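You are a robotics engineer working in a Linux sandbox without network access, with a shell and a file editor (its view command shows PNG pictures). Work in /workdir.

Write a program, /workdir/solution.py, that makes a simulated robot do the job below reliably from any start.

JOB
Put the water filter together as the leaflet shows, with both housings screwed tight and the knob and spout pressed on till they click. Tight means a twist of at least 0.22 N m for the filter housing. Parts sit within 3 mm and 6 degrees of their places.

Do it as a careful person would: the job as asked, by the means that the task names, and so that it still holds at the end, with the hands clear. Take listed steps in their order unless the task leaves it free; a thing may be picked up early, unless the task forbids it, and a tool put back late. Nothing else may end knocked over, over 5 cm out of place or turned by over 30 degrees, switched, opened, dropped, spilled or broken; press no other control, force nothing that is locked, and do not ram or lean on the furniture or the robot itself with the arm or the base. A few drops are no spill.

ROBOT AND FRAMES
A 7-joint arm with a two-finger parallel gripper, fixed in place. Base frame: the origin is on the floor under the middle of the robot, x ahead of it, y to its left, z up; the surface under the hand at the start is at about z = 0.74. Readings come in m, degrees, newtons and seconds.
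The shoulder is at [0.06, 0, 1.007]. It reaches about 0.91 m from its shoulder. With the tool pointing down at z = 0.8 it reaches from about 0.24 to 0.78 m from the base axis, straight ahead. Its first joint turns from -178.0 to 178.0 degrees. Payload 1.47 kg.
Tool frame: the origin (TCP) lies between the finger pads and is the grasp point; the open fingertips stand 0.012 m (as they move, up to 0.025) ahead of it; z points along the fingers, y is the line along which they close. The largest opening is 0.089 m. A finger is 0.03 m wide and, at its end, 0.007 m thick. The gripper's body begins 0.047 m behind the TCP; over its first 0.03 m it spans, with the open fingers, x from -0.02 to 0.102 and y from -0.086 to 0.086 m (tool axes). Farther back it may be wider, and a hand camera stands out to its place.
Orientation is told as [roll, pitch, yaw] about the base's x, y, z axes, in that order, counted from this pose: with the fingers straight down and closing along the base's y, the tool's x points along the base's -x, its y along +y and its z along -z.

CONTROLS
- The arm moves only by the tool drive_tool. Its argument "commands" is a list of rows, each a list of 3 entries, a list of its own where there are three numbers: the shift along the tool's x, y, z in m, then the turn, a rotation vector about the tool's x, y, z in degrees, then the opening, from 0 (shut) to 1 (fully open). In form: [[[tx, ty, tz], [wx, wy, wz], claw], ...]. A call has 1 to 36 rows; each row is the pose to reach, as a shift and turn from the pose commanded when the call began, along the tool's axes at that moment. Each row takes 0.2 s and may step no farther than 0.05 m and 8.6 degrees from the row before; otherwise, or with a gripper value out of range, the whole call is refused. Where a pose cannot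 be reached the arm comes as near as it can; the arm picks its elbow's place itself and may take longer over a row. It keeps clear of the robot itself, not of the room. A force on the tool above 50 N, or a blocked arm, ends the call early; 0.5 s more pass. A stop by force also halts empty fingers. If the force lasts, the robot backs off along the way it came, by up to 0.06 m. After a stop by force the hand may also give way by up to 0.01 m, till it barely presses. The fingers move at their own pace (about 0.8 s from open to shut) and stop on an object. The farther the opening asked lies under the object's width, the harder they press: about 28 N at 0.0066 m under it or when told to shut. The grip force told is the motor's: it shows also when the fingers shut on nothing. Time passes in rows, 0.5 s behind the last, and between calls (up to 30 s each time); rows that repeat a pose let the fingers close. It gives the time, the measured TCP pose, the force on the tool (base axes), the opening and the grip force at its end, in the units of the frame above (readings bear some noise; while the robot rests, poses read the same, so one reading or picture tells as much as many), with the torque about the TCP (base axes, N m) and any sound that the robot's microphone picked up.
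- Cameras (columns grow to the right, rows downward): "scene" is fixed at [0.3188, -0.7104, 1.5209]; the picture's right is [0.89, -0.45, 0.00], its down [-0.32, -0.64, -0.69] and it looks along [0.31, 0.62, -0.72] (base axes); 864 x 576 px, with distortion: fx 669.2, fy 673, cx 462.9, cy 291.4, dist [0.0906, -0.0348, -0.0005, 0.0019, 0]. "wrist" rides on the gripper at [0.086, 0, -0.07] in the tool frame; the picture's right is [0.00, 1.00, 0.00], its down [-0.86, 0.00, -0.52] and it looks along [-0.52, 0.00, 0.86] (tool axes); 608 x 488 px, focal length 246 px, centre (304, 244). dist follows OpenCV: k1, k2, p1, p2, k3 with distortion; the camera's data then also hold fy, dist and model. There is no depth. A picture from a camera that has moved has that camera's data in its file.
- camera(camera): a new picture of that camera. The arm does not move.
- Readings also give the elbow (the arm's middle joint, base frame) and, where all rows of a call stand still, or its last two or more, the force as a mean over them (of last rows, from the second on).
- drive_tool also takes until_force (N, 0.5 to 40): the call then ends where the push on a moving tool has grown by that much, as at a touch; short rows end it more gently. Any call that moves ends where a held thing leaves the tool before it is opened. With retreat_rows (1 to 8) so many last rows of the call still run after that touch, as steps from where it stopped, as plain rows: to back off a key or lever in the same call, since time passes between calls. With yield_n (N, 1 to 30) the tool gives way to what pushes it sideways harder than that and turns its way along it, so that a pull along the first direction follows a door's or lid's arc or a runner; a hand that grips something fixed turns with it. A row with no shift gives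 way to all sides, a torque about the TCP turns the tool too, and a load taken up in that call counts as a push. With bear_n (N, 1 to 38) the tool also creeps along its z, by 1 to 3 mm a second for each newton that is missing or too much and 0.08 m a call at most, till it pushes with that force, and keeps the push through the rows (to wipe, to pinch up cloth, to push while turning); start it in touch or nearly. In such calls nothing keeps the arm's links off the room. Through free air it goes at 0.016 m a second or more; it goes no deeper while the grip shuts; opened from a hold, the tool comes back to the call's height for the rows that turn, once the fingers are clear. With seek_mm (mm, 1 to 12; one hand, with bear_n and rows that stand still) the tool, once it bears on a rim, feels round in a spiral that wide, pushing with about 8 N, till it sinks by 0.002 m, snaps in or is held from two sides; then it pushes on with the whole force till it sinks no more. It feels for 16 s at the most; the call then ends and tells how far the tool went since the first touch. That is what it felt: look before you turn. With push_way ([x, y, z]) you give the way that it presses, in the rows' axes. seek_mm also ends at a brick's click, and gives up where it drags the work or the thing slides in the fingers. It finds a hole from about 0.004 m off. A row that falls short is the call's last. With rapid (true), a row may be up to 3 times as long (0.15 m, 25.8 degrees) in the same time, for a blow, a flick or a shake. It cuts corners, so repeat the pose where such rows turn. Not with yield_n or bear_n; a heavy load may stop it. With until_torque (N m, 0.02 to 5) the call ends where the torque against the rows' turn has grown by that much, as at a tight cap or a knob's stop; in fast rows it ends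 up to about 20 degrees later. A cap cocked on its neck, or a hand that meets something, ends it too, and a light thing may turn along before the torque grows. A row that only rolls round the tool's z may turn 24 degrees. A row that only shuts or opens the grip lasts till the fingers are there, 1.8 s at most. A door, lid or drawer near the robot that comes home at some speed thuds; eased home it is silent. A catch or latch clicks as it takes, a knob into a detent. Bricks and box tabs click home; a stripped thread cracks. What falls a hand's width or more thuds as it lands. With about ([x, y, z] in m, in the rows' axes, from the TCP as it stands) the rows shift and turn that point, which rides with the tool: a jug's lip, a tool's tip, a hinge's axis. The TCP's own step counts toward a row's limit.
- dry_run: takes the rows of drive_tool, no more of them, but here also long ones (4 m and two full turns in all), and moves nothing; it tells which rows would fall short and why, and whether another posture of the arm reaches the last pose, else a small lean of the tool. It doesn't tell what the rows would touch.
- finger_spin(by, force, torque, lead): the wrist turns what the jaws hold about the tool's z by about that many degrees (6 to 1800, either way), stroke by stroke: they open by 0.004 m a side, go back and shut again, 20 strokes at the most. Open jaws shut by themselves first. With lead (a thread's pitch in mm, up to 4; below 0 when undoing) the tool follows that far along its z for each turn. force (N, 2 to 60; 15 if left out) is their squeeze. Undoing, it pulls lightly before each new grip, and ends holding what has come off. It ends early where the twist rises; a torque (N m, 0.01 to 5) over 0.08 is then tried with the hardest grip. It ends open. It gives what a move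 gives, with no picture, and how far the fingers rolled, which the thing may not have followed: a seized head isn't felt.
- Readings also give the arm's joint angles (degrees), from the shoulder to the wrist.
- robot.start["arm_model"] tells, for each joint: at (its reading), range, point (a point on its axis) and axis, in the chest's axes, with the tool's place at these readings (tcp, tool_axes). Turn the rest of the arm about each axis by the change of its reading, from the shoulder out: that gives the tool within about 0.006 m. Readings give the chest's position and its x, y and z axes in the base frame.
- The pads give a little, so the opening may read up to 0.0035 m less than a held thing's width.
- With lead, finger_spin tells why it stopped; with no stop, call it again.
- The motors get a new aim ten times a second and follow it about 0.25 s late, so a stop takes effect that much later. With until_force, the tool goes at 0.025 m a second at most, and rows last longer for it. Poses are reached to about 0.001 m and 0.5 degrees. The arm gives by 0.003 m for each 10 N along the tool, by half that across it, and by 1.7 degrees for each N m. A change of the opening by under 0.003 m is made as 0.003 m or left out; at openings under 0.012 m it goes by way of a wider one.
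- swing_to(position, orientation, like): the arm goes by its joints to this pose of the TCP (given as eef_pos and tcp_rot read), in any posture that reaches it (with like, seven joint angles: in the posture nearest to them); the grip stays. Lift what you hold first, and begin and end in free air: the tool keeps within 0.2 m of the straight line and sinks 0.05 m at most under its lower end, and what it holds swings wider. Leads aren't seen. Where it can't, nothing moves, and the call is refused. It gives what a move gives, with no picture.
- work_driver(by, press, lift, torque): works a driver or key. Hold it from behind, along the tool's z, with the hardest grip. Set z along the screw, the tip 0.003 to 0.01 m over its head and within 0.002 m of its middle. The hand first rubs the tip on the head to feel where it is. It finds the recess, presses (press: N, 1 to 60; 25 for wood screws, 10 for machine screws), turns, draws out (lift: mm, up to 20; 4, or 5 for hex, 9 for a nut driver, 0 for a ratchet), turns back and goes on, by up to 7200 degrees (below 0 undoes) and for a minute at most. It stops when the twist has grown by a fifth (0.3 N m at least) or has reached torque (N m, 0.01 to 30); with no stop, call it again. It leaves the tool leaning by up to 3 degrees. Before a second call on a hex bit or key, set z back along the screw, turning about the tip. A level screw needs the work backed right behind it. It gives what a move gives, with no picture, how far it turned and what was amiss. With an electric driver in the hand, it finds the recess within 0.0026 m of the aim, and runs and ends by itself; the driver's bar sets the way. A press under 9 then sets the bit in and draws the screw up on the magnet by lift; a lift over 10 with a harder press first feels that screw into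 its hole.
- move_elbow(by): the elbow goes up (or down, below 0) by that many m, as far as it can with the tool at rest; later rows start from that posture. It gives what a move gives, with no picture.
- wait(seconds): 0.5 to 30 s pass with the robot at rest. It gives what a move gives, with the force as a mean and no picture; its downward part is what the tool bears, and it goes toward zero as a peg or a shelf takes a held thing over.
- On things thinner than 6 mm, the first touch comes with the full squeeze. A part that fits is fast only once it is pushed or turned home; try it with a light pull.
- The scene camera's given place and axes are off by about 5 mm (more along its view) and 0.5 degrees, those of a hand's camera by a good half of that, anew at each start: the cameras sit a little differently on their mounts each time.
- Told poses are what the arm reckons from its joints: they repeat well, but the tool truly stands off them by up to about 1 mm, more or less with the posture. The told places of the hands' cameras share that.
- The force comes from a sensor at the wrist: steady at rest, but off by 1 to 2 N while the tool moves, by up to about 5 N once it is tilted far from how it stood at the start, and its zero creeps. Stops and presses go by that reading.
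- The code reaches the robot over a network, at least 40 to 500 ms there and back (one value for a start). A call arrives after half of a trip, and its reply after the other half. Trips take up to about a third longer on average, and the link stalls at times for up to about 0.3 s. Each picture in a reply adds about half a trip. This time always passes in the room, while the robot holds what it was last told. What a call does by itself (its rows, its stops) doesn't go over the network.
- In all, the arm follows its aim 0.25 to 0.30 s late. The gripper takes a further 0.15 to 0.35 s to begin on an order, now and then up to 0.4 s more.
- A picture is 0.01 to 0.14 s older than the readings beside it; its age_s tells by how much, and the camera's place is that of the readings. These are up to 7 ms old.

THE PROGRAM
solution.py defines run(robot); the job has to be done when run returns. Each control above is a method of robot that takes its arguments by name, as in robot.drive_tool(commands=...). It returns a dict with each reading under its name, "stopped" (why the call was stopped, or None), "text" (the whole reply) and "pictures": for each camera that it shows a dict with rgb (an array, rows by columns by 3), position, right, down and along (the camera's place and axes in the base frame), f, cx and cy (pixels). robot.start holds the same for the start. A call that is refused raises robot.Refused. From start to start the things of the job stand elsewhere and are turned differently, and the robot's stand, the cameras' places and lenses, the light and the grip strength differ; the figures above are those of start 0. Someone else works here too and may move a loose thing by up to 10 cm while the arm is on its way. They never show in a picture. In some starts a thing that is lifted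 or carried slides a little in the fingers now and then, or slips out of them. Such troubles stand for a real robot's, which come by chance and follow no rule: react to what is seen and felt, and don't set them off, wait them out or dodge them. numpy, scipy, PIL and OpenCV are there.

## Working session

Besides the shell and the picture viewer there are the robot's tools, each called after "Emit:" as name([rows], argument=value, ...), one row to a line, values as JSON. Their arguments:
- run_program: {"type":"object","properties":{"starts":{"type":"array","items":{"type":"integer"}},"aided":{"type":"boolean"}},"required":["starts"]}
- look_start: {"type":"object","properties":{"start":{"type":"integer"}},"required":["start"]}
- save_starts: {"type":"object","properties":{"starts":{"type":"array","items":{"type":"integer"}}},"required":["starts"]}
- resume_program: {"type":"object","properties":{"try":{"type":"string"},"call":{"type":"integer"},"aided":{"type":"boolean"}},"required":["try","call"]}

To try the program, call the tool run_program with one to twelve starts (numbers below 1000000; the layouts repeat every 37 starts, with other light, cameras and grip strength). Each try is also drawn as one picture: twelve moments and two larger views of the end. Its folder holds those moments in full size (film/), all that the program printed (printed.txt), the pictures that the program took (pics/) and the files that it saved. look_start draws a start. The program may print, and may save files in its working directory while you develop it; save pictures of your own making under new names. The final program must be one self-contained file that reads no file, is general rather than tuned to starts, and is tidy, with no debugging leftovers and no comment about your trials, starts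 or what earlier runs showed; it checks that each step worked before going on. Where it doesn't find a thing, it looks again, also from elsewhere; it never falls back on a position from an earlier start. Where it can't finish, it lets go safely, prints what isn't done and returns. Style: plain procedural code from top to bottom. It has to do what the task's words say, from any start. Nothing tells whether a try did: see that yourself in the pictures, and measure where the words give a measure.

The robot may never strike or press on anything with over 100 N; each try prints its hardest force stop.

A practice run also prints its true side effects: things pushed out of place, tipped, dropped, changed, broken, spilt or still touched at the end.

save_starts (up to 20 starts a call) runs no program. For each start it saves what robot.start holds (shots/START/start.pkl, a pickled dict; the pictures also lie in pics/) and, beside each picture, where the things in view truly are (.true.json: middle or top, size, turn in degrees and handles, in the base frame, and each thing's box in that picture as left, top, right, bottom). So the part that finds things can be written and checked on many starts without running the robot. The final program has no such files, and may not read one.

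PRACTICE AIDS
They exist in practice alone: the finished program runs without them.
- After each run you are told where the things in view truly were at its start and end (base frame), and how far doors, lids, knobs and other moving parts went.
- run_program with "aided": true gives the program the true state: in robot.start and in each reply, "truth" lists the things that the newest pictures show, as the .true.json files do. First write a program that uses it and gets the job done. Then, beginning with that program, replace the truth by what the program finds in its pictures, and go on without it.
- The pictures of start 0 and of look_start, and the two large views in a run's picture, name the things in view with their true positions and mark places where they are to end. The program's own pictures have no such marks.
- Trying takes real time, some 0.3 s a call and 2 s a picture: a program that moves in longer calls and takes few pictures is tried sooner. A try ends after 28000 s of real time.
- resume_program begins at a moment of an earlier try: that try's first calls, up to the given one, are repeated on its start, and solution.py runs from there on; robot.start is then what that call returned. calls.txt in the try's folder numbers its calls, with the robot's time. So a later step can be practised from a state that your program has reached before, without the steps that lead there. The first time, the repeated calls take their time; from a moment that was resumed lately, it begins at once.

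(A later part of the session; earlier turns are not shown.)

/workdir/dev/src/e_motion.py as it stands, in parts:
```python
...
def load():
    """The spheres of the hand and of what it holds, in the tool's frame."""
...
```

```bash
cd /workdir; cat dev/src/c_vision.py dev/src/d_fit.py
```

```text
# ---------------------------------------------------------------- pictures

def ramp(value, low, high):
    return np.clip((value - low) / (high - low), 0, 1)


def colour_maps(rgb):
    """How well each pixel fits each colour, judged against the green of the table."""
    soft = cv2.GaussianBlur(rgb, (0, 0), 0.7)
    pixels = soft[:400:3, ::3].reshape(-1, 3) + 1
    greenness = np.log(pixels[:, 1] ** 2 / (pixels[:, 0] * pixels[:, 2]))
    table = pixels[(greenness > 0.22) & (greenness < 0.6) & (pixels[:, 1] > 35) & (pixels[:, 1] > pixels[:, 2])]
    if len(table) > 0.1 * len(pixels):
        STATE["green"] = np.median(table, 0)
    logs = np.log(0.9 * soft / STATE["green"].astype(np.float32) + 0.1)
    red, blue, light = logs[..., 0] - logs[..., 1], logs[..., 2] - logs[..., 1], logs.mean(2)
    maps = {"blue": ramp(blue - red, 0.12, 0.24) * ramp(blue + 0.5 * red, 0.02, 0.1),
            "teal": ramp(-red - 0.7 * blue, 0.12, 0.28),
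            "red": ramp(red, 0.42, 0.55),
            "black": ramp(-light, 0.45, 0.7) * ramp(-np.hypot(red, blue), -0.45, -0.3)}
    maps["deep blue"] = maps["blue"] * ramp(blue, 0.3, 0.48)
    maps["wood"] = ramp(red - blue, 0.25, 0.38) * (1 - 0.5 * maps["red"])
    plain = ramp(-np.abs(red - blue), -0.22, -0.12)
    grey = ramp(red + blue, 0.1, 0.2) * plain
    maps["white"] = grey * ramp(light, -0.5, -0.25)
    maps["hole"] = ramp(-light, -0.1, 0.2)
    sparkle = ramp(np.abs(light - cv2.medianBlur(light, 5)), 0.06, 0.2)
    maps["metal"] = np.maximum.reduce([grey, maps["black"], plain * sparkle])
    maps["dull"] = 1 - maps["metal"]
    maps["green"] = ramp(-np.hypot(red, blue), -0.13, -0.07) * (1 - maps["black"])
    maps["paper"] = np.maximum(maps["white"], 0.5 - 0.5 * maps["green"])
    return maps


def make_view(picture, tool, opening):
    rgb = picture["rgb"].astype(np.float32)
    maps = colour_maps(rgb)
    return dict(maps=maps, image=cv2.GaussianBlur(rgb, (0, 0), 0.5) / STATE["green"].astype(np.float32),
                tool=tool, hand=place(hand_shape(opening), tool), size=rgb.shape[:2],
                focal=picture["f"], centre=np.array([picture["cx"], picture["cy"]]))


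def project(view, points):
    """The pixels of points; those behind the camera fall far outside the picture."""
    local = carry(inv(view["tool"] @ STATE["camera"]), points)
    return local[..., :2] / np.maximum(local[..., 2:], 0.002) * view["focal"] + view["centre"]


def sample(image, pixels):
    """The nearest pixel's value, and zero outside the picture."""
    column, row = np.moveaxis(np.rint(np.clip(pixels, -1, 9999)).astype(np.int32), -1, 0)
    inside = (column >= 0) & (row >= 0) & (column < image.shape[1]) & (row < image.shape[0])
    values = image[row * inside, column * inside]
    values[~inside] = 0
    return values


def outline(view, solids, grow):
    """A mask of the pixels that the solids cover, grown by some pixels."""
    mask = np.zeros(view["size"], np.uint8)
    camera = view["tool"] @ STATE["camera"]
    for solid in solids:
        if solid["bore"] is None:
            rim = np.array([[1, 1, 0], [1, -1, 0], [-1, -1, 0], [-1, 1, 0]])
        else:
            rim = rotation(Z, np.arange(16) * np.pi / 8) @ [1, 0, 0]
        ends = [carry(solid["pose"], (rim + side * UP) * solid["half"]) for side in (1, -1)]
        points = np.vstack([ends[0] + (ends[1] - ends[0]) * share for share in np.linspace(0, 1, 5)]
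                           + [end + (np.roll(end, 1, 0) - end) * share for end in ends for share in (0.25, 0.5, 0.75)])
        points = points[(points - camera[:3, 3]) @ camera[:3, 2] > 0.008]
        if len(points) > 2:
            cv2.fillConvexPoly(mask, cv2.convexHull(np.rint(project(view, points)).astype(np.int32)), 1)
    return cv2.dilate(mask, np.ones((2 * grow + 1,) * 2, np.uint8)).astype(bool)


def hidden(solids, eye, points):
    """Whether a solid stands between the eye and each point."""
    rays = eye - points
    steps = np.r_[np.arange(0.002, 0.03, 0.003), np.arange(0.03, 0.2, 0.006)]
    lengths = np.minimum(steps, norm(rays, axis=-1)[..., None] - 0.035)
    probes = points[..., None, :] + lengths[..., None] * unit(rays)[..., None, :]
    return distance(solids, probes, 0.001).min(-1) < -0.0003


def find_table(views):
    """The outline of the green top, counter-clockwise."""
    grid = np.stack(np.meshgrid(np.arange(-0.4, 1.3, 0.01), np.arange(-1.3, 1.3, 0.01), [STATE["table"]]), -1)[:, :, 0]
    green = np.max([sample(view["maps"]["green"] * ~outline(view, view["hand"], 25), project(view, grid))
                    for view in views], 0)
    green = cv2.morphologyEx((green > 0.6).astype(np.uint8), cv2.MORPH_OPEN, np.ones((5, 5), np.uint8))
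    _, labels, stats, _ = cv2.connectedComponentsWithStats(green)
    points = grid[labels == 1 + np.argmax(stats[1:, cv2.CC_STAT_AREA])][:, :2]
    return cv2.convexHull(points.astype(np.float32))[:, 0].astype(float)


# ---------------------------------------------------------------- finding a thing by its colours

def marks_of(kind):
    """Points of a thing that have to show a colour, as (colour, points, weight); the main colour comes first."""
    spacing = dict(base=0.03, leaflet=0.07, rack=0.025, housing=0.022, spout=0.014, ring=0.005).get(kind, 0.016)
    solids = SHAPES[kind][:1] if kind in ("base", "leaflet", "rack") else SHAPES[kind]
    groups = {}
    for solid in solids:
        groups.setdefault(solid["colour"], []).append(balls([solid], 0.002, spacing)[:, :3])
    marks = [(colour, np.vstack(parts), 0.15 if (kind, colour) == ("spout", "black") else 1.0)
             for colour, parts in groups.items()]
    if kind == "base":
        marks.append(("hole", np.array([SPOUT_HOLE + (BASE_TOP,)]) * MM, 0.15))
    if kind == "leaflet":
        beside = [carry(SHAPES[kind][0]["pose"], (x, y, 0)) for x in (-0.14, -0.1, -0.06) for y in (-0.222, 0.222)]
        marks.append(("green", np.array([(-0.012, y, 0) for y in np.linspace(-0.2, 0.2, 8)] + beside), 0.6))
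    if kind == "spout":
        marks.append(("dull", np.array([(x, 0, z) for x in (-0.012, 0.013) for z in (0.07, 0.09, 0.11, 0.13)]), 0.6))
    return sorted(marks, key=lambda mark: -len(mark[1]))


MARKS = {kind: marks_of(kind) for kind in SHAPES}
SIZE = {kind: norm(BALLS[kind][:, :3] - MIDDLE[kind], axis=1).max() + 0.01 for kind in SHAPES}
LEVEL = ("base", "leaflet", "rack", "block")


def evidence(name, view, grow=0):
    """Per colour, a vote from -1 to 1 at each pixel, and how much each pixel can tell."""
    kind = KIND[name]
    colours = [colour for colour, _, _ in MARKS[kind]]
    alike = {"paper", colours[0]} | ({"white", "black"} if kind == "spout" else set())
    others = [other for other in THINGS if other != name]
    blind = [solid for other in others if MARKS[KIND[other]][0][0] in alike for solid in solids_of(other)]
    seen = ~outline(view, view["hand"], 8) & ~outline(view, blind, 2)
    rows, columns = np.mgrid[:view["size"][0]:4, :view["size"][1]:4]
    camera = view["tool"] @ STATE["camera"]
    rays = np.dstack([(np.dstack([columns, rows]) - view["centre"]) / view["focal"], rows * 0 + 1]) @ camera[:3, :3].T
    ground = camera[:3, 3] + rays * (STATE["table"] - camera[2, 3]) / np.minimum(rays[..., 2:], -1e-6)
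    if kind in ("leaflet", "base", "rack", "block", "spout", "white cartridge", "black cartridge"):
        seen &= cv2.resize((on_table(ground) > 0.01).astype(np.uint8), view["size"][::-1]) > 0
    against = np.where(outline(view, obstacles(name), 1), 0.3, 1).astype(np.float32) * seen
    votes = {}
    for colour in colours:
        fits = cv2.dilate(view["maps"][colour] * seen, np.ones((2 * grow + 1,) * 2, np.uint8)) * seen
        votes[colour] = np.dstack([fits - (1 - fits) * against, fits + (1 - fits) * against])
    return votes


def agreement(name, views, votes, poses):
    """How well the pictures agree with each pose of a thing, from -1 to 1, and how much of it they show."""
    marks = MARKS[KIND[name]]
    sums = sum(sample(vote[colour], project(view, carry(poses, points))).mean(-2) * weight
               for colour, points, weight in marks for view, vote in zip(views, votes))
    sums /= sum(weight for _, _, weight in marks)
    return sums[..., 0] / (sums[..., 1] + 0.3), sums[..., 1]


def support(name, points):
    """The height of the level top under each point."""
    height = np.full(points.shape[:-1], STATE["table"])
    for other, half, top in (("rack", (0.02, 0.085), 0.012), ("base", (0.05, 0.14), BASE_TOP * MM)):
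        if other in THINGS and KIND[name] not in LEVEL:
            height[(np.abs(carry(inv(THINGS[other]), points)[..., :2]) < half).all(-1)] += top
    return height


def guesses(name, views, votes, rest, around, radius):
    """Poses of a resting thing, spread over the places where its main colour shows."""
    kind = KIND[name]
    steps = np.arange(-radius, radius, max(0.004, SIZE[kind] / 18))
    grid = np.stack(np.meshgrid(around[0] + steps, around[1] + steps, [0.0]), -1).reshape(-1, 3)
    grid = grid[on_table(grid) > 0]
    anchor = dict(spout=(0, 0, 0.033), ring=(0.025, 0, 0.002), leaflet=(0.015, 0, 0.026)).get(kind, MIDDLE[kind])
    anchor = carry(rest, anchor)
    spots = grid + (support(name, grid) + anchor[2])[:, None] * UP
    fits = sum(sample(vote[MARKS[kind][0][0]], project(view, spots))[:, 0] for view, vote in zip(views, votes))
    yaws = turn(Z, np.arange(0, 360, 6.0 if SIZE[kind] > 0.07 else 15.0))
    poses = (frame(place=grid[fits > 0.2])[:, None] @ yaws @ shift(*-anchor[:2]) @ rest).reshape(-1, 4, 4)
    poses = poses[RANDOM.permutation(len(poses))[:30000]]
    poses[:, 2, 3] += support(name, carry(poses, MIDDLE[kind]))
    return poses


def climb(name, views, votes, pose):
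    """The pose nearby that agrees best with the pictures; a part may also lean or lie higher."""
    kind = KIND[name]
    size, pivot = SIZE[kind], carry(pose, MIDDLE[kind])
    lean = 0.0 if kind in LEVEL else 0.6
    spread = np.array([1, 1, lean, lean / size, lean / size, 1 / size]) * max(0.005, size / 15)
    best = np.zeros(6)
    for _ in range(8):
        steps = spread * RANDOM.normal(size=(120, 6))
        steps[::2, 2:5] *= 0.2
        steps += best
        score = agreement(name, views, votes, nudge(steps, pivot) @ pose)[0]
        score -= 0.1 * np.tanh((np.abs(steps[:, 2]) + norm(steps[:, 3:5], axis=1) * size) / 0.012)
        best = steps[np.argsort(-score)[:8]].mean(0)
        spread *= 0.75
    return nudge(best, pivot) @ pose, score.max()


def search(name, views, around=(0.45, 0.0), radius=1.1):
    """The poses of a thing that agree best with the pictures, as (pose, agreement), the best first."""
    kind = KIND[name]
    rough, votes = [evidence(name, view, 1) for view in views], [evidence(name, view) for view in views]
    found = []
    for rest in rest_poses(kind):
        poses = guesses(name, views, rough, rest, around, radius)
        if len(poses):
            poses = poses[np.argsort(-agreement(name, views, rough, poses)[0])]
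        ends = np.array([MIDDLE[kind], MIDDLE[kind] + (0, 0.1 * (kind == "base"), 0.05)])
        for _ in range(3):
            if len(poses):
                found.append(climb(name, views, votes, poses[0]))
                poses = poses[norm(carry(poses, ends) - carry(poses[0], ends), axis=-1).max(1) > 0.03]
    return sorted(found, key=lambda item: -item[1])


# ---------------------------------------------------------------- measuring a thing by its edges

def edges_of(solids, eye):
    """Points on the edges of the solids as seen from the eye, and the edges' directions there."""
    points, tangents = [], []
    for solid in solids:
        half, lines, circles = solid["half"], [], []
        if solid["colour"] is None:
            continue
        if solid["bore"] is None:
            corners = np.array([[1, 1, 1], [1, -1, 1], [-1, -1, 1], [-1, 1, 1]]) * half
            lines = list(zip(corners, np.roll(corners, 1, 0)))
        else:
            x, y, _ = carry(inv(solid["pose"]), eye)
            if np.hypot(x, y) > 1.05 * half[0] and half[2] > 0.003:
                for side in (1, -1):
                    rim = rotation(Z, np.arctan2(y, x) + side * np.arccos(half[0] / np.hypot(x, y))) @ [half[0], 0, 0]
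                    lines.append((rim - half[2] * UP, rim + half[2] * UP))
            if half[0] > 0.005 and solid["colour"] != "blue":
                circles = [(radius, z) for radius in (half[0], solid["bore"]) if radius for z in (half[2], -half[2])]
        for start, end in lines:
            count = int(np.clip(norm(end - start) / 0.004, 2, 30))
            points.append(carry(solid["pose"], start + (end - start) * (np.arange(count)[:, None] + 0.5) / count))
            tangents.append(np.tile(solid["pose"][:3, :3] @ unit(end - start), (count, 1)))
        for radius, z in circles:
            spokes = rotation(Z, np.linspace(0, 2 * np.pi, int(np.clip(radius / 0.0006, 12, 40)), endpoint=False))
            points.append(carry(solid["pose"], spokes @ [radius, 0, z]))
            tangents.append(spokes[:, :, 1] @ solid["pose"][:3, :3].T)
    return np.vstack(points), np.vstack(tangents)


def nearest_edge(image, pixels, normals, window):
    """How far along its normal the likeliest edge lies from each pixel, and how strong it is."""
    steps = np.arange(-window - 2, window + 2.1, 0.5)
    aside = np.array([-1, 0, 1])[:, None, None, None] * (normals[:, None, ::-1] * [-1, 1])
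    spots = pixels[:, None] + steps[:, None] * normals[:, None] + aside
    profile = np.stack([map_coordinates(image[..., channel], [spots[..., 1], spots[..., 0]], order=1, mode="nearest")
                        for channel in range(image.shape[2])], -1).mean(0)
    slope, steps = norm(profile[:, 2:] - profile[:, :-2], axis=-1), steps[1:-1]
    peaks = (slope >= np.roll(slope, 1, 1)) & (slope >= np.roll(slope, -1, 1)) & (np.abs(steps) <= window)
    best = np.argmax(peaks * np.tanh(slope / 0.2) * np.exp(-0.5 * (steps / window) ** 2), 1)[:, None]
    strength = np.take_along_axis(slope * peaks, best, 1)
    weight = np.maximum(slope - 0.6 * strength, 0) * (np.abs(steps - steps[best]) <= 1.5) + 1e-9
    return (weight * steps).sum(1) / weight.sum(1), strength[:, 0]


def edge_equations(name, view, pose, window):
    """Linear equations, one for each visible edge point, for a step of the thing and a step of the camera."""
    kind = KIND[name]
    camera = view["tool"] @ STATE["camera"]
    solids = place(SHAPES[kind], pose)
    points, tangents = edges_of(solids, camera[:3, 3])
    pixels = project(view, points)
    keep = ((pixels > 6) & (pixels < np.array(view["size"][::-1]) - 6)).all(1)
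    keep &= (carry(inv(camera), points)[:, 2] > 0.02) & (points[:, 2] > STATE["table"] - 0.02)
    keep[keep] = ~hidden(solids + view["hand"] + obstacles(name), camera[:3, 3], points[keep])
    points, tangents, pixels = points[keep], tangents[keep], pixels[keep]
    normals = unit(project(view, points + 1e-4 * tangents) - pixels)[:, ::-1] * [1, -1]
    image = view["image"]
    if window > 2.5 or kind == "spout":
        colour = view["maps"][MARKS[kind][0][0]]
        image = np.dstack([0.3 * image, colour])
    offset, strength = nearest_edge(image, pixels, normals, window)
    local = carry(inv(camera), points)
    slope = np.c_[normals, -(normals * local[:, :2]).sum(1) / local[:, 2]] * view["focal"] / local[:, 2:]
    outer = slope @ camera[:3, :3].T
    rows = np.c_[outer, np.cross(points - carry(pose, MIDDLE[kind]), outer), -slope, -np.cross(local, slope)]
    return rows, offset, ramp(strength, 0.03, 0.09)


def fit(name, views, start, slack, axes=np.eye(3), calibrate=False, windows=(8, 5, 3, 2, 2, 2)):
    """Lays the thing's edges on those in the pictures; gives its pose and the share of edges that were met.

    slack is how far it may be off from start along and about the axes, in mm and degrees.
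    """
    middle, pose = MIDDLE[KIND[name]], start
    slack = np.r_[np.multiply(slack[:3], MM), np.radians(slack[3:]), [0.004] * 3, [0.007] * 3]
    firmness = np.diag(1 / slack) @ np.kron(np.diag([1, 1, 0, 0]), axes.T) + np.diag(np.r_[[0] * 6, 1 / slack[6:]])
    free = 12 if calibrate else 6
    firmness = (firmness.T @ firmness)[:free, :free]
    for window in windows:
        rows, offset, trust = (np.concatenate(part) for part in
                               zip(*[edge_equations(name, view, pose, window) for view in views]))
        rows, step = rows[:, :free], np.zeros(free)
        so_far = np.r_[difference(pose, start, carry(start, middle)),
                       difference(inv(CAMERA_MOUNT) @ STATE["camera"], np.eye(4), np.zeros(3))][:free]
        for scale in (window, window / 2, window / 4, window / 4):
            weight = trust / (1 + ((offset - rows @ step) / scale) ** 2) / (window / 2) ** 2
            step = np.linalg.solve(rows.T * weight @ rows + firmness, rows.T * weight @ offset - firmness @ so_far)
        pose = nudge(step[:6], carry(pose, middle)) @ pose
        if calibrate:
            STATE["camera"] = STATE["camera"] @ nudge(step[6:], np.zeros(3))
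    return pose, np.sum(trust * (np.abs(offset - rows @ step) < 1.0)) / (len(trust) + 10)


def tidy(kind, pose):
    """The same pose with a round part's meaningless spin taken out, and either-way parts top up."""
    if kind in LEVEL or kind == "spout":
        return pose
    if kind in ("ring", "white cartridge", "black cartridge") and pose[2, 2] < -0.3:
        pose = pose @ nudge([0, 0, 0, np.pi, 0, 0], MIDDLE[kind])
    return along(pose[:3, 2], pose[:3, 3])


def laid_flat(name, pose):
    """The resting pose that a measured pose comes close to, or None if the thing leans on something."""
    kind = KIND[name]
    middle = carry(pose, MIDDLE[kind])
    for rest in rest_poses(kind):
        yaw = heading(pose[:3, 2]) - heading(rest[:3, 2]) if abs(rest[2, 2]) < 0.5 else heading(pose[:3, 0])
        flat = shift(middle[0], middle[1], support(name, middle[None])[0]) @ turn(Z, yaw) @ rest
        tilt = max(angle_between(flat[:3, axis], pose[:3, axis]) for axis in ((0, 2) if kind == "spout" else (2,)))
        if abs(carry(flat, MIDDLE[kind])[2] - middle[2]) < 0.002 and np.radians(tilt) * SIZE[kind] < 0.003:
            return flat
    return None


def measure(name, views, guess):
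    """The pose of a thing that stands or lies somewhere near guess, and the share of edges that were met."""
    kind = KIND[name]
    if kind in LEVEL:
        return fit(name, views, guess, (10, 10, 0.1, 0.01, 0.01, 10))
    pose, met = fit(name, views, guess, (6, 6, 4, 6, 6, 10))
    flat = laid_flat(name, pose)
    if flat is not None:
        pose, met = fit(name, views, flat, (3, 3, 0.05, 0.02, 0.02, 3), windows=(2, 2, 2))
    return tidy(kind, pose), met
```

```bash
cd /workdir; cat dev/src/e_motion.py dev/src/f_survey.py dev/z_debug.py dev/lib.py dev/ex6.py
```

```text
# ---------------------------------------------------------------- moving

class Setback(Exception):
    """A step did not go as planned and has to be begun anew."""


def note(reply):
    STATE["reading"] = reply
    return reply


def tool_now():
    reading = STATE["reading"]
    axes = Rotation.from_euler("xyz", reading["tcp_rot"], degrees=True).as_matrix() @ TOOL_DOWN
    return frame(axes, reading["eef_pos"])


def joints_now():
    return np.radians(STATE["reading"]["joint angles"])


def opening_now():
    return max(STATE["reading"]["width"], 0.0)


def load():
    """The spheres of the hand and of what it holds, in the tool's frame."""
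    spheres = hand_balls(opening_now())
    if STATE["held"]:
        name, in_hand = STATE["held"]
        part = BALLS[KIND[name]]
        spheres = np.vstack([spheres, np.c_[carry(in_hand, part[:, :3]), part[:, 3]]])
    return spheres


def arm_gap(joints, solids):
    """The least gap between the arm's links and the solids or the table."""
    elbow, wrist, tool = arm_chain(joints)
    points = [elbow + (wrist - elbow) * share for share in np.linspace(0, 1, 6)]
    points = np.stack(points + [carry(tool, [0, 0, -0.22]), carry(tool, [0, 0, -0.27])], -2)
    radii = [0.1, 0.085, 0.075, 0.07, 0.07, 0.072, 0.048, 0.048]
    return (np.minimum(distance(solids, points, 0.15), points[..., 2] - STATE["table"]) - radii).min(-1)


def posture_for(poses, solids):
    """Joint angles for the first of some neighbouring tool poses, from which the others can be reached too."""
    options = [postures(pose) for pose in poses]
    options = [q[arm_gap(q, solids) > 0.012] if len(q) else q for q in options]
    if not all(len(q) for q in options):
        return None
    first = options[0]
    strain = first[:, 2] ** 2 + 0.3 * first[:, 4] ** 2 + 0.02 * ((first - joints_now()) ** 2).sum(1)
    for other in options[1:]:
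        apart = np.abs(first[:, None] - other).max(-1).min(1)
        strain += np.where(apart < 0.6, apart ** 2, np.inf)
    return first[np.argmin(strain)] if strain.min() < 4 else None


def route_is_clear(route, spheres, solids):
    """Whether a route through joint angles keeps its distance, which may be small only near its ends."""
    path = np.vstack([np.linspace(a, b, int(np.abs(b - a).max() / 0.02) + 2) for a, b in zip(route, route[1:])])
    tools = arm_chain(path)[2]
    gaps = np.minimum(clearance(spheres, tools, solids), arm_gap(path, solids) + 0.01)
    run = np.r_[0, np.cumsum(norm(np.diff(carry(tools, np.eye(3) * 0.1), axis=0), axis=-1).max(1))]
    needed = np.minimum(gaps[0] + 0.12 * run, gaps[-1] + 0.12 * (run[-1] - run)) - 0.003
    return (gaps >= np.minimum(needed, 0.028)).all()


def swing(robot, joints, tool=None):
    tool = arm_chain(joints)[2] if tool is None else tool
    angles = Rotation.from_matrix(tool[:3, :3] @ TOOL_DOWN).as_euler("xyz", degrees=True)
    reply = note(robot.swing_to(position=tool[:3, 3].tolist(), orientation=angles.tolist(),
                                like=np.degrees(joints).tolist()))
    STATE["aim"] = tool_now() if reply["stopped"] else tool
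    if reply["stopped"]:
        raise Setback(reply["stopped"])


def travel(robot, goal):
    """Takes the arm through free air to the joint angles goal, rearing back on the way where needed."""
    spheres, solids = load(), obstacles()
    rear = np.radians([0, -1, 0, 0, 0, 0, 0])
    lifts = sorted(((a, b) for a in (0, 6, 14, 26, 42) for b in (0, 6, 14, 26, 42)), key=sum)
    for first, last in lifts:
        start = joints_now()
        route = [start] + [start + first * rear] * (first > 0) + [goal + last * rear] * (last > 0) + [goal]
        if min(q[1] for q in route) > JOINT_RANGE[1, 0] and route_is_clear(route, spheres, solids):
            try:
                for a, b in zip(route, route[1:]):
                    pieces = int(np.abs((b - a) * [1, 1.3, 1, 1.3, 1, 1, 0.4]).max() / 1.2) + 1
                    for joints in np.linspace(a, b, pieces + 1)[1:]:
                        swing(robot, joints)
                return
            except robot.Refused:
                continue
    raise Setback("no free way for the arm")


def drive(robot, poses, **options):
    """Moves the tool through poses, one a row."""
    start = STATE["aim"]
    steps = [inv(start) @ pose for pose in poses]
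    rows = [[step[:3, 3].tolist(), Rotation.from_matrix(step[:3, :3]).as_rotvec(degrees=True).tolist(), STATE["claw"]]
            for step in steps]
    reply = note(robot.drive_tool(commands=rows, **options))
    STATE["aim"] = poses[-1]
    if reply["stopped"] or any(key.startswith("out of reach") for key in reply):
        way = poses[-1][:3, 3] - start[:3, 3]
        share = (tool_now()[:3, 3] - start[:3, 3]) @ way / (way @ way + 1e-12)
        STATE["aim"] = frame(poses[-1][:3, :3], start[:3, 3] + share * way)
        if "until_force" not in options or not reply["stopped"] or "changed by" not in reply["stopped"]:
            STATE["aim"] = tool_now()
            raise Setback(reply["stopped"] or "out of reach")
    return reply


def move(robot, goal, stride=0.02, dwell=0, **options):
    """Moves the tool straight to goal and lets it settle there for dwell rows."""
    start = STATE["aim"]
    step = difference(goal, start, start[:3, 3])
    count = int(np.clip(np.ceil(max(norm(step[:3]) / stride, np.degrees(norm(step[3:])) / 6)), 1, 36 - dwell))
    shares = np.r_[np.arange(1, count + 1) / count, [1] * dwell]
    return drive(robot, nudge(shares[:, None] * step, start[:3, 3]) @ start, **options)


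def feel(robot, goal, force=4.0, stride=0.002, dwell=0):
    """Moves gently towards goal; tells whether the tool met something on the way."""
    return bool(move(robot, goal, stride, dwell, until_force=force)["stopped"])


def jaws(robot, opening):
    STATE["claw"] = min(opening / FULL_OPENING, 1.0)
    return note(robot.drive_tool(commands=[[[0, 0, 0], [0, 0, 0], STATE["claw"]]]))["width"]


def push(robot, force, point, idle):
    """One step towards bearing on point with a force, allowing for the way the arm gives.

    force is what the tool is to feel, and idle is the reading from before the touch.
    """
    reading, tool = STATE["reading"], tool_now()
    felt = np.r_[reading.get("mean force", reading["force"]), reading["moment"]] - idle
    step = compliance(joints_now()) @ (felt - np.r_[force, np.cross(point - tool[:3, 3], force)])
    return move(robot, nudge(step, STATE["aim"][:3, 3]) @ STATE["aim"], 0.003, dwell=2)


def idle_reading(robot):
    reading = note(robot.wait(seconds=0.5))
    return np.r_[reading["force"], reading["moment"]]


# ---------------------------------------------------------------- looking

def look(robot):
    note(robot.wait(seconds=0.5))
    return make_view(robot.camera(camera="wrist")["pictures"]["wrist"], tool_now(), opening_now())


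def camera_at(target, away, azimuth, tilt, roll):
    """Tool poses from which the camera has target a little above the middle of its picture."""
    camera = (shift(*target) @ turn(Z, azimuth) @ turn(Y, tilt) @ shift(z=away)
              @ turn(Z, roll - azimuth - 90) @ turn(X, 180 - 8))
    return camera @ inv(STATE["camera"])


def overview(robot, azimuths, outward=0.46):
    """Pictures from high above the table."""
    views = []
    for azimuth in sorted(azimuths, reverse=bool(heading(tool_now()[:3, 3]) > np.mean(azimuths))):
        spot = carry(shift(*SHOULDER[:2], STATE["table"]) @ turn(Z, azimuth), [outward + 0.07, 0, 0])
        joints = posture_for([camera_at(spot, 0.515, azimuth + 180, 8, azimuth)], obstacles())
        if joints is not None:
            travel(robot, joints)
            views.append(look(robot))
    return views


def close_views(robot, points, away, count, varied=False):
    """Pictures of some points from different sides, from places where little is in the way.

    With varied, the camera is also rolled differently for each.
    """
    target, solids = points.mean(0), obstacles()
    facing = heading(target - SHOULDER)
    rolls = np.arange(-150, 151, 30) if varied else np.arange(-60, 61, 30)
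    azimuth, tilt, roll, far = (grid.ravel() for grid in np.meshgrid(
        np.arange(0, 360, 30) + facing + RANDOM.uniform(-15, 15), [8, 22, 36, 50], rolls, [1, 1.3, 1.7]))
    tools = np.array([camera_at(target, away * f, a, t, facing + r) for a, t, r, f in zip(azimuth, tilt, roll, far)])
    usable = (spare_reach(tools) > 0.01) & (clearance(load(), tools, solids) > 0.025)
    tools, tilt, roll, far = tools[usable], tilt[usable], roll[usable], far[usable]
    eyes = (tools @ STATE["camera"])[:, :3, 3]
    others = [solid for solid in solids if distance([solid], points).min() > 0.0005]
    probes = points[RANDOM.permutation(len(points))[:12]]
    cost = 3 * hidden(others, eyes[:, None], probes[None].repeat(len(eyes), 0)).mean(1)
    cost += 1.2 * (far - 1) + (np.abs(tilt - 22) / 45) ** 2 + (0 if varied else 0.2 * (roll / 60) ** 2)
    views = []
    for _ in range(60):
        if len(views) == count or not np.isfinite(cost).any():
            break
        best = np.argmin(cost + 0.5 * norm(tools[:, :3, 3] - tool_now()[:3, 3], axis=1))
        joints = posture_for([tools[best]], solids)
        cost[best] = np.inf
        if joints is not None:
            travel(robot, joints)
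            views.append(look(robot))
            cost += (1.0 if varied else 2.5) * ramp(-angle_between(eyes - target, eyes[best] - target), -50, 0) ** 1.5
            cost += varied * 1.2 * ramp(-np.abs(wrap(roll - roll[best])), -100, 0)
    return views


# ---------------------------------------------------------------- keeping track of the things

def locate(name, views, around=(0.45, 0.0), radius=1.1, tries=3):
    """Searches the pictures for a thing and notes its pose; tells whether it was found."""
    found = search(name, views, around, radius)
    votes = [evidence(name, view) for view in views]
    best, best_score = None, 0.0
    for guess, score in found[:tries]:
        if score > max(0.15, found[0][1] - 0.25):
            pose, met = measure(name, views, guess)
            score = agreement(name, views, votes, pose)[0]
            if score > 0.15 and met + 0.5 * score > best_score:
                best, best_score = pose, met + 0.5 * score
    if best is not None:
        THINGS[name] = best
    return best is not None


def still_there(name, views):
    """False where the pictures show that a thing is no longer where it was noted."""
    score, shown = agreement(name, views, [evidence(name, view, 2) for view in views], THINGS[name])
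    return shown < 0.4 or score > 0.3


def calibrate(robot):
    """Measures the base from many sides, which also gives how the camera sits and how high the table is."""
    views = []
    for spot, away, count in (((0, 0.04), 0.17, 4), ((0, -0.07), 0.15, 4)):
        corners = np.array([(spot[0] + x, spot[1] + y, 0.03) for x in (-0.045, 0, 0.045) for y in (-0.06, 0, 0.06)])
        views += close_views(robot, carry(THINGS["base"], corners), away, count, varied=True)
    results = []
    for flip in (0, 180):
        STATE["camera"] = CAMERA_MOUNT
        pose, met = fit("base", views, THINGS["base"] @ turn(Z, flip), (15, 15, 5, 0.05, 0.05, 5), calibrate=True,
                        windows=(24, 16, 10, 6, 4, 3, 2, 2, 2))
        results.append((met, pose, STATE["camera"]))
    met, THINGS["base"], STATE["camera"] = max(results, key=lambda result: result[0])
    STATE["table"] = THINGS["base"][2, 3]
    return views, met



# ======================================================= DEBUG (not part of the final program)
import pickle,time,types
np.set_printoptions(precision=4,suppress=True,linewidth=220)
LOG=[];DBG=dict(calls=0,truth=None)
def snapshot(): return dict(things={k:v.copy() for k,v in THINGS.items()},state={k:v for k,v in STATE.items() if k!='reading'})
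def spy(robot):
    ns=types.SimpleNamespace(start=robot.start,Refused=robot.Refused)
    def wrapf(n):
        def f(**kw):
            try: r=getattr(robot,n)(**kw)
            except robot.Refused as e: print('    REFUSED',n,str(e)[:200]);raise
            DBG['calls']+=1
            if n=='camera':
                DBG['truth']=r.get('truth')
                LOG.append(dict(pic=r['pictures'][kw['camera']],truth=r.get('truth'),r={k:v for k,v in STATE['reading'].items() if k not in('pictures','text')},call=DBG['calls'],**snapshot()))
            elif n!='wait':
                ex={k:v for k,v in r.items() if k in('heard','fingers rolled','the tool went since the first touch') or k.startswith('out of')}
                if (r['stopped'] or ex): print(f"    [{DBG['calls']}] {n} {(r['stopped'] or '')[:70]} {str(ex)[:150] if ex else ''} z={r['eef_pos'][2]} F={r['force']} w={r['width']}")
            return r
        return f
    for n in('swing_to','drive_tool','wait','camera','finger_spin','dry_run'): setattr(ns,n,wrapf(n))
    return ns
def true_error(name,pose):
    k=KIND[name].split()[0];T=DBG['truth'] or []
    m=carry(pose,(0.0213,0,0.0785) if k=='spout' else MIDDLE[KIND[name]])
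    c=[(np.array(t['centre'])-m,t) for t in T if k in t['name']]
    if not c: return ''
    d,t=min(c,key=lambda x:norm(x[0]));return f"err {np.round(-d*1e3,1)} true tilt {t['tilt']} yaw {t['yaw']}"
def describe(name,pose): return f"{name} at {carry(pose,MIDDLE[KIND[name]])} tilt {angle_between(pose[:3,2],UP):.1f} {true_error(name,pose)}"
def dump():
    for l in LOG: l['pic']=dict(l['pic'],rgb=cv2.imencode('.png',l['pic']['rgb'])[1]) if l['pic']['rgb'].ndim==3 else l['pic']
    pickle.dump(LOG,open('log.pkl','wb'))
import sys,glob
exec(''.join(open(f).read() for f in sorted(glob.glob('/workdir/dev/src/[a-y]_*.py')))+open('/workdir/dev/z_debug.py').read())
def tool_of(r): return frame(Rotation.from_euler('xyz',r['tcp_rot'],degrees=True).as_matrix()@TOOL_DOWN,r['eef_pos'])
def load_log(run):
    L=pickle.load(open(sorted(glob.glob(f'/workdir/runs/{run}*/log.pkl'),key=len)[0] if '_' not in run else f'/workdir/runs/{run}/log.pkl','rb'))
    for l in L: l['pic']['rgb']=cv2.imdecode(l['pic']['rgb'],1)
    return L
def view_of(l): return dict(make_view(l['pic'],tool_of(l['r']),max(0,l['r']['width'])),rgb=l['pic']['rgb'])
def restore(l):
    THINGS.clear();THINGS.update({k:v.copy() for k,v in l['things'].items()});STATE.update(l['state']);STATE['reading']=l['r'];DBG['truth']=l['truth']
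def overlay(view,name,pose,size=300,half=None):
    cam=view['tool']@STATE['camera'];so=place(SHAPES[KIND[name]],pose);P,_=edges_of(so,cam[:3,3]);P=P[~hidden(so+view['hand']+obstacles(name),cam[:3,3],P)]
    uv=project(view,P) if len(P) else project(view,pose[None,:3,3]);c=(uv.min(0)+uv.max(0))/2;h=half or min(240,max(np.ptp(uv,axis=0).max()/2+10,25));s=size/2/h
    a=cv2.warpAffine(view['rgb'],np.array([[s,0,size/2-s*c[0]],[0,s,size/2-s*c[1]]]),(size,size),flags=cv2.INTER_CUBIC)
    for u in (uv-c)*s+size/2: cv2.circle(a,tuple(np.rint(u*16).clip(-1e6,1e6).astype(int).tolist()),14,(255,0,255),-1,cv2.LINE_AA,4)
    return a
def sheet(ims,cols=6,f='/tmp/a.png'):
    ims=list(ims)
    while len(ims)%cols and len(ims)>cols: ims.append(ims[0]*0)
    cv2.imwrite(f,np.vstack([np.hstack(ims[i:i+cols]) for i in range(0,len(ims),cols)])[...,::-1])
def run(robot):
    robot=spy(robot);note(robot.start);STATE['aim']=tool_now()
    try:
        V=overview(robot,(-48,-16,16,48));STATE['top']=find_table(V)
        for n in KIND:
            F=search(n,V)
            if F: THINGS[n]=F[0][0]
        C,met=calibrate(robot)
        print('cal',met,difference(inv(CAMERA_MOUNT)@STATE['camera'],np.eye(4),np.zeros(3))*1e3,THINGS['base'][:3,3],heading(THINGS['base'][:3,0]))
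        for n in list(KIND)[2:]:
            i=len(LOG);W=close_views(robot,carry(THINGS[n],BALLS[KIND[n]][:,:3]),0.13+0.8*SIZE[KIND[n]],3)
            for l in LOG[i:]: l['for']=n
    finally: dump()
```

```bash
cd /workdir; cat dev/t_close.py dev/t_coarse.py; cat dev/ex5.py | head -80; ls runs shots | head -80; cat shots/0/pics/*scene.true.json 2>/dev/null | head -c 3000
```

```text
exec(open('/workdir/dev/lib.py').read())
ims=[]
for run in sys.argv[2:]:
    L=load_log(run);restore(L[-1]);print(run)
    for n in list(KIND)[2:]:
        ls=[l for l in L if l.get('for')==n]
        if not ls or sys.argv[1] not in n and sys.argv[1]!='-': continue
        V=[view_of(l) for l in ls];DBG['truth']=sum([l['truth'] for l in ls],[]);t0=time.time()
        ok=locate(n,V,middle_of(n),0.15);T=THINGS[n];t1=time.time()-t0
        F,met=fit(n,V,T,(6,6,4,6,6,10));sc=agreement(n,V,[evidence(n,v) for v in V],T)[0]
        pairs=[measure(n,V[:i]+V[i+1:],T)[0] for i in range(len(V))]
        print(f'  {ok} {t1:.1f}s met {met:.2f} sc {sc:.2f}',describe(n,T),'free',np.round(difference(F,T,middle_of(n))*[1e3,1e3,1e3,57,57,57],1),'pairs',np.round([1e3*norm(carry(p,MIDDLE[KIND[n]])-middle_of(n)) for p in pairs],1))
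        ims+=[overlay(v,n,T) for v in V[:2]]
sheet(ims[:24])
import sys,pickle,time,glob
src=''.join(open(f).read() for f in sorted(glob.glob('/workdir/dev/src/[a-c]_*.py')));exec(src)
np.set_printoptions(precision=3,suppress=True,linewidth=200)
def tool_of(r): return frame(Rotation.from_euler('xyz',r['tcp_rot'],degrees=True).as_matrix()@TOOL_DOWN,r['eef_pos'])
def draw(view,rgb):
    a=rgb.copy()
    for n in THINGS:
        m=outline(view,solids_of(n),0).astype(np.uint8)
        cv2.drawContours(a,cv2.findContours(m,cv2.RETR_LIST,cv2.CHAIN_APPROX_NONE)[0],-1,(255,0,255),1)
    cv2.drawContours(a,cv2.findContours(outline(view,view['hand'],0).astype(np.uint8),cv2.RETR_LIST,cv2.CHAIN_APPROX_NONE)[0],-1,(255,255,0),1)
    return a
ims=[]
for s in sys.argv[1:]:
    L=pickle.load(open(glob.glob(f'/workdir/runs/015_start{s}/log.pkl')[0],'rb'));THINGS.clear()
    V=[make_view(l['pic'],tool_of(l['r']),l['r']['width']) for l in L]
    truth={(t['name'],tuple(t['centre'])) for l in L for t in l['truth']}
    STATE['top']=find_table(V);out=[];t0=time.time()
    for n in KIND:
        F=search(n,V);T,sc=F[0] if F else (None,0)
        if T is None: out.append(f'{n} NONE');continue
        THINGS[n]=T;c=[norm(np.array(p)-middle_of(n)) for m,p in truth if KIND[n] in m]
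        out.append(f"{n[:1]+n.split()[-1][:4]} {sc:.2f}"+(f"/{F[1][1]:.2f}" if n in('base','spout','first housing','leaflet') else '')+(f" e{min(c)*1e3:.0f}" if c else ''))
    print(s,f'{time.time()-t0:.0f}s',' | '.join(out))
    i=np.argmin([abs(project(v,middle_of('base'))[0]-304) for v in V]);ims.append(draw(V[i],L[i]['pic']['rgb']))
while len(ims)%3: ims.append(ims[0]*0)
cv2.imwrite('/tmp/a.png',np.vstack([np.hstack(ims[i:i+3]) for i in range(0,min(6,len(ims)),3)])[...,::-1])
import pickle
def run(robot):
    L=[]
    for az in (-48,-16,16,48) if robot.start['eef_pos'][1]<0 else (48,16,-16,-48):
        cam=shift(*SHOULDER[:2],1.25)@turn(Z,az)@shift(0.46)
        T=cam@turn(Y,-31.16)@turn(Z,180)@frame(TOOL_DOWN)@shift(-0.086,0,0.07)
        q=postures(T);q=q[np.argmin(q[:,2]**2+.3*q[:,4]**2)]
        robot.swing_to(position=T[:3,3].tolist(),orientation=Rotation.from_matrix(T[:3,:3]@TOOL_DOWN).as_euler('xyz',degrees=True).tolist(),like=np.degrees(q).tolist())
        r=robot.wait(seconds=0.5);c=robot.camera(camera='wrist')
        L.append(dict(pic=c['pictures']['wrist'],cam='wrist',truth=c['truth'],r={k:v for k,v in r.items() if k!='pictures'}))
    pickle.dump(L,open('log.pkl','wb'))
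runs:
003_start1
004_start0
005_start0
006_start0
007_start0
008_start0
009_start0
010_start0
011_start0
012_start0
013_start0
014_start0
015_start0
015_start1
015_start10
015_start11
015_start2
015_start3
015_start4
015_start5
015_start6
015_start7
015_start8
015_start9
016_start0
016_start18
016_start21
016_start5

shots:
0
1
10
11
12
13
14
15
16
17
18
19
2
20
21
22
23
24
25
26
27
28
29
3
30
31
32
33
34
35
36
4
5
6
7
8
9
{"time_s": 0.0, "things": [{"name": "sealing ring", "centre": [0.59, -0.345, 0.754], "size": [0.056, 0.056, 0.004], "yaw": -90.0, "tilt": 0, "foot_top_z": [0.752, 0.756], "box": [502, 442, 546, 483]}, {"name": "white filter cartridge", "centre": [0.515, -0.017, 0.787], "size": [0.038, 0.038, 0.095], "yaw": 167.0, "tilt": 0, "foot_top_z": [0.74, 0.835], "box": [358, 265, 389, 328]}, {"name": "sealing ring", "centre": [0.59, -0.435, 0.754], "size": [0.056, 0.056, 0.004], "yaw": -90.0, "tilt": 0, "foot_top_z": [0.752, 0.756], "box": [539, 500, 588, 548]}, {"name": "black filter cartridge", "centre": [0.803, -0.045, 0.787], "size": [0.038, 0.038, 0.095], "yaw": 32.0, "tilt": 0, "foot_top_z": [0.74, 0.835], "box": [531, 220, 560, 280]}, {"name": "filter housing", "centre": [0.764, 0.11, 0.768], "size": [0.056, 0.056, 0.134], "yaw": 89.0, "tilt": 90, "foot_top_z": [0.74, 0.796], "box": [460, 176, 499, 244]}, {"name": "filter housing", "centre": [0.531, 0.176, 0.768], "size": [0.056, 0.056, 0.134], "yaw": -22.0, "tilt": 90, "foot_top_z": [0.74, 0.796], "box": [302, 210, 384, 247]}, {"name": "spout", "centre": [0.767, -0.08, 0.751], "size": [0.028, 0.07, 0.157], "yaw": -67.0, "tilt": 94, "foot_top_z": [0.729, 0.772], "box": [505, 252, 568, 325]}, {"name": "tap knob", "centre": [0.736, -0.208, 0.751], "size": [0.03, 0.03, 0.022], "yaw": 24.0, "tilt": 0, "foot_top_z":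 [0.74, 0.762], "box": [552, 337, 573, 362]}]}
```

View /workdir/start0/pics/000_scene.png

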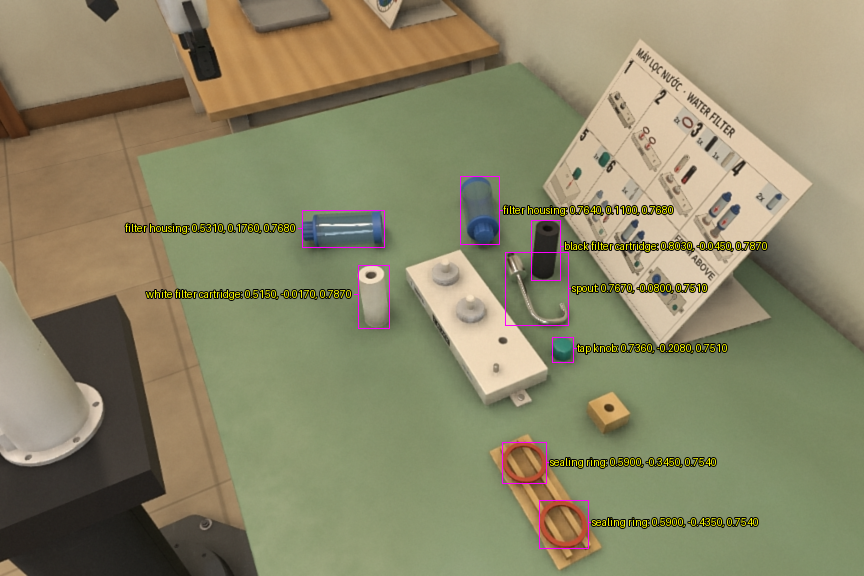

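```bash
cd /workdir; cat dev/mont.py | head -30; python3 - <<'E'
import json,glob,numpy as np
for s in range(37):
    T=[]
    for f in glob.glob(f'shots/{s}/pics/*.true.json'):
        for t in json.load(open(f))['things']:
            if not any(t['name']==u['name'] and t['centre']==u['centre'] for u in T): T.append(t)
    ab={'sealing ring':'R','white filter cartridge':'W','black filter cartridge':'B','filter housing':'H','spout':'S','tap knob':'K'}
    print(s,' '.join(f"{ab.get(t['name'],t['name'])}{np.hypot(t['centre'][0]-.06,t['centre'][1]):.2f}/{t['tilt']}" for t in sorted(T,key=lambda t:t['name'])))
E
```

```text
import sys
from PIL import Image
def mont(files,out,cols=3,scale=1.0,crop=None):
    ims=[Image.open(f).convert('RGB') for f in files]
    if crop: ims=[i.crop(crop) for i in ims]
    w=int(max(i.width for i in ims)*scale);h=int(max(i.height for i in ims)*scale)
    rows=(len(ims)+cols-1)//cols
    M=Image.new('RGB',(w*cols,h*rows))
    for k,i in enumerate(ims):
        M.paste(i.resize((int(i.width*scale),int(i.height*scale)),Image.LANCZOS),((k%cols)*w,(k//cols)*h))
    M.save(out)
if __name__=='__main__':
    mont(sys.argv[3:],'/tmp/m.png',int(sys.argv[1]),float(sys.argv[2]))
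0 B0.74/0 H0.71/90 H0.50/90 R0.63/0 R0.69/0 S0.71/94 K0.71/0 W0.46/0
1 B0.42/0 H0.65/90 H0.75/90 R0.63/0 R0.69/0 S0.72/94 K0.86/0 W0.52/0
2 B0.41/0 H0.49/90 H0.86/90 R0.50/0 R0.53/0 S0.58/94 K0.64/0 W0.72/0
3 B0.83/0 H0.43/90 H0.69/90 R0.50/0 R0.53/0 S0.62/94 K0.62/0 W0.48/0
4 B0.72/0 H0.52/90 H0.72/90 R0.49/0 R0.51/0 S0.48/96 K0.66/0 W0.71/0
5 B0.47/0 H0.65/90 H0.68/90 R0.52/0 R0.56/0 S0.42/94 K0.75/0 W0.72/0
6 B0.51/0 H0.41/90 H0.70/90 R0.56/0 R0.60/0 S0.70/94 K0.50/0 W0.67/0
7 B0.54/0 H0.80/90 H0.68/90 R0.55/0 R0.58/0 S0.51/91 K0.78/0 W0.48/0
8 B0.51/0 H0.78/90 H0.66/90 R0.50/0 R0.53/0 S0.64/94 K0.56/0 W0.59/0
9 B0.60/0 H0.77/90 H0.74/90 R0.49/0 R0.51/0 S0.34/94 K0.70/0 W0.70/0
10 B0.66/0 H0.43/90 H0.80/90 R0.61/0 R0.65/0 S0.70/95 K0.57/0 W0.76/0
11 B0.51/0 H0.56/90 H0.64/90 R0.56/0 R0.62/0 S0.41/94 K0.68/0 W0.50/0
12 B0.43/0 H0.63/90 H0.82/90 R0.52/0 R0.55/0 S0.34/94 K0.48/0 W0.69/0
13 B0.57/0 H0.83/90 H0.65/90 R0.52/0 R0.56/0 S0.67/94 K0.47/0 W0.42/0
14 B0.39/0 H0.52/90 H0.60/90 R0.54/0 R0.59/0 S0.64/94 K0.33/0 W0.38/0
15 B0.47/0 H0.68/90 H0.71/90 R0.55/0 R0.58/0 S0.75/94 K0.42/0 W0.59/0
16 B0.73/0 H0.49/90 H0.54/90 R0.50/0 R0.53/0 S0.72/94 K0.67/0 W0.69/0
17 B0.78/0 H0.56/90 H0.48/90 R0.54/0 R0.58/0 S0.65/91 K0.46/0 W0.38/0
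18 B0.66/0 H0.58/90 H0.84/90 R0.49/0 R0.48/0 S0.50/93 K0.64/0 W0.78/0
19 B0.46/0 H0.63/90 H0.65/90 R0.52/0 R0.56/0 S0.74/94 K0.46/0 W0.38/0
20 B0.64/0 H0.51/90 H0.81/90 R0.64/0 R0.68/0 S0.71/95 K0.54/0 W0.48/0
21 B0.65/0 H0.67/90 H0.58/90 R0.62/0 R0.66/167 S0.66/93 K0.53/0 W0.49/0
22 B0.80/0 H0.53/90 H0.86/90 R0.48/0 R0.49/0 S0.63/94 K0.68/0 W0.71/0
23 B0.83/0 H0.68/90 H0.81/90 R0.62/0 R0.64/0 S0.47/94 K0.71/0 W0.57/0
24 B0.63/0 H0.58/90 H0.65/90 R0.52/0 R0.56/0 S0.61/94 K0.73/0 W0.56/0
25 B0.63/0 H0.40/90 H0.49/90 R0.56/0 R0.61/0 S0.75/94 K0.52/0 W0.65/0
26 B0.49/0 H0.62/90 H0.70/90 R0.61/0 R0.66/0 S0.71/94 K0.44/0 W0.49/0
27 B0.35/0 H0.68/90 H0.65/90 R0.52/0 R0.56/0 S0.64/94 K0.64/0 W0.64/0
28 B0.46/0 H0.64/90 H0.63/90 R0.62/0 R0.68/0 S0.44/94 K0.70/0 W0.65/0
29 B0.45/0 H0.51/90 H0.68/90 R0.52/0 R0.56/0 S0.60/91 K0.46/0 W0.65/0
30 B0.68/0 H0.54/90 H0.86/90 R0.50/0 R0.53/0 S0.68/94 K0.46/0 W0.68/0
31 B0.73/0 H0.44/90 H0.66/90 R0.50/0 R0.53/0 S0.70/94 K0.65/0 W0.47/0
32 B0.39/0 H0.62/90 H0.56/90 R0.54/0 R0.59/0 S0.71/94 K0.67/0 W0.69/0
33 B0.41/0 H0.52/90 H0.74/90 R0.58/0 R0.61/0 S0.67/92 K0.83/0 W0.79/0
34 B0.71/0 H0.60/90 H0.81/90 R0.49/0 R0.51/0 S0.65/94 K0.37/0 W0.71/0
35 B0.67/0 H0.52/90 H0.68/90 R0.62/0 R0.68/0 S0.67/94 K0.46/0 W0.76/0
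36 B0.57/0 H0.77/90 H0.69/90 R0.56/0 R0.60/0 S0.68/94 K0.48/0 W0.52/0
```

```bash
cd /workdir; python3 - <<'E'
import cv2,numpy as np
ims=[cv2.resize(cv2.imread(f'shots/{s}/pics/000_scene.png'),(576,384),interpolation=cv2.INTER_AREA) for s in (1,2,3,6,9,13,18,21,22)]
cv2.imwrite('/tmp/a.png',np.vstack([np.hstack(ims[i:i+3]) for i in range(0,9,3)]))
E
```

```text
(no output)
```

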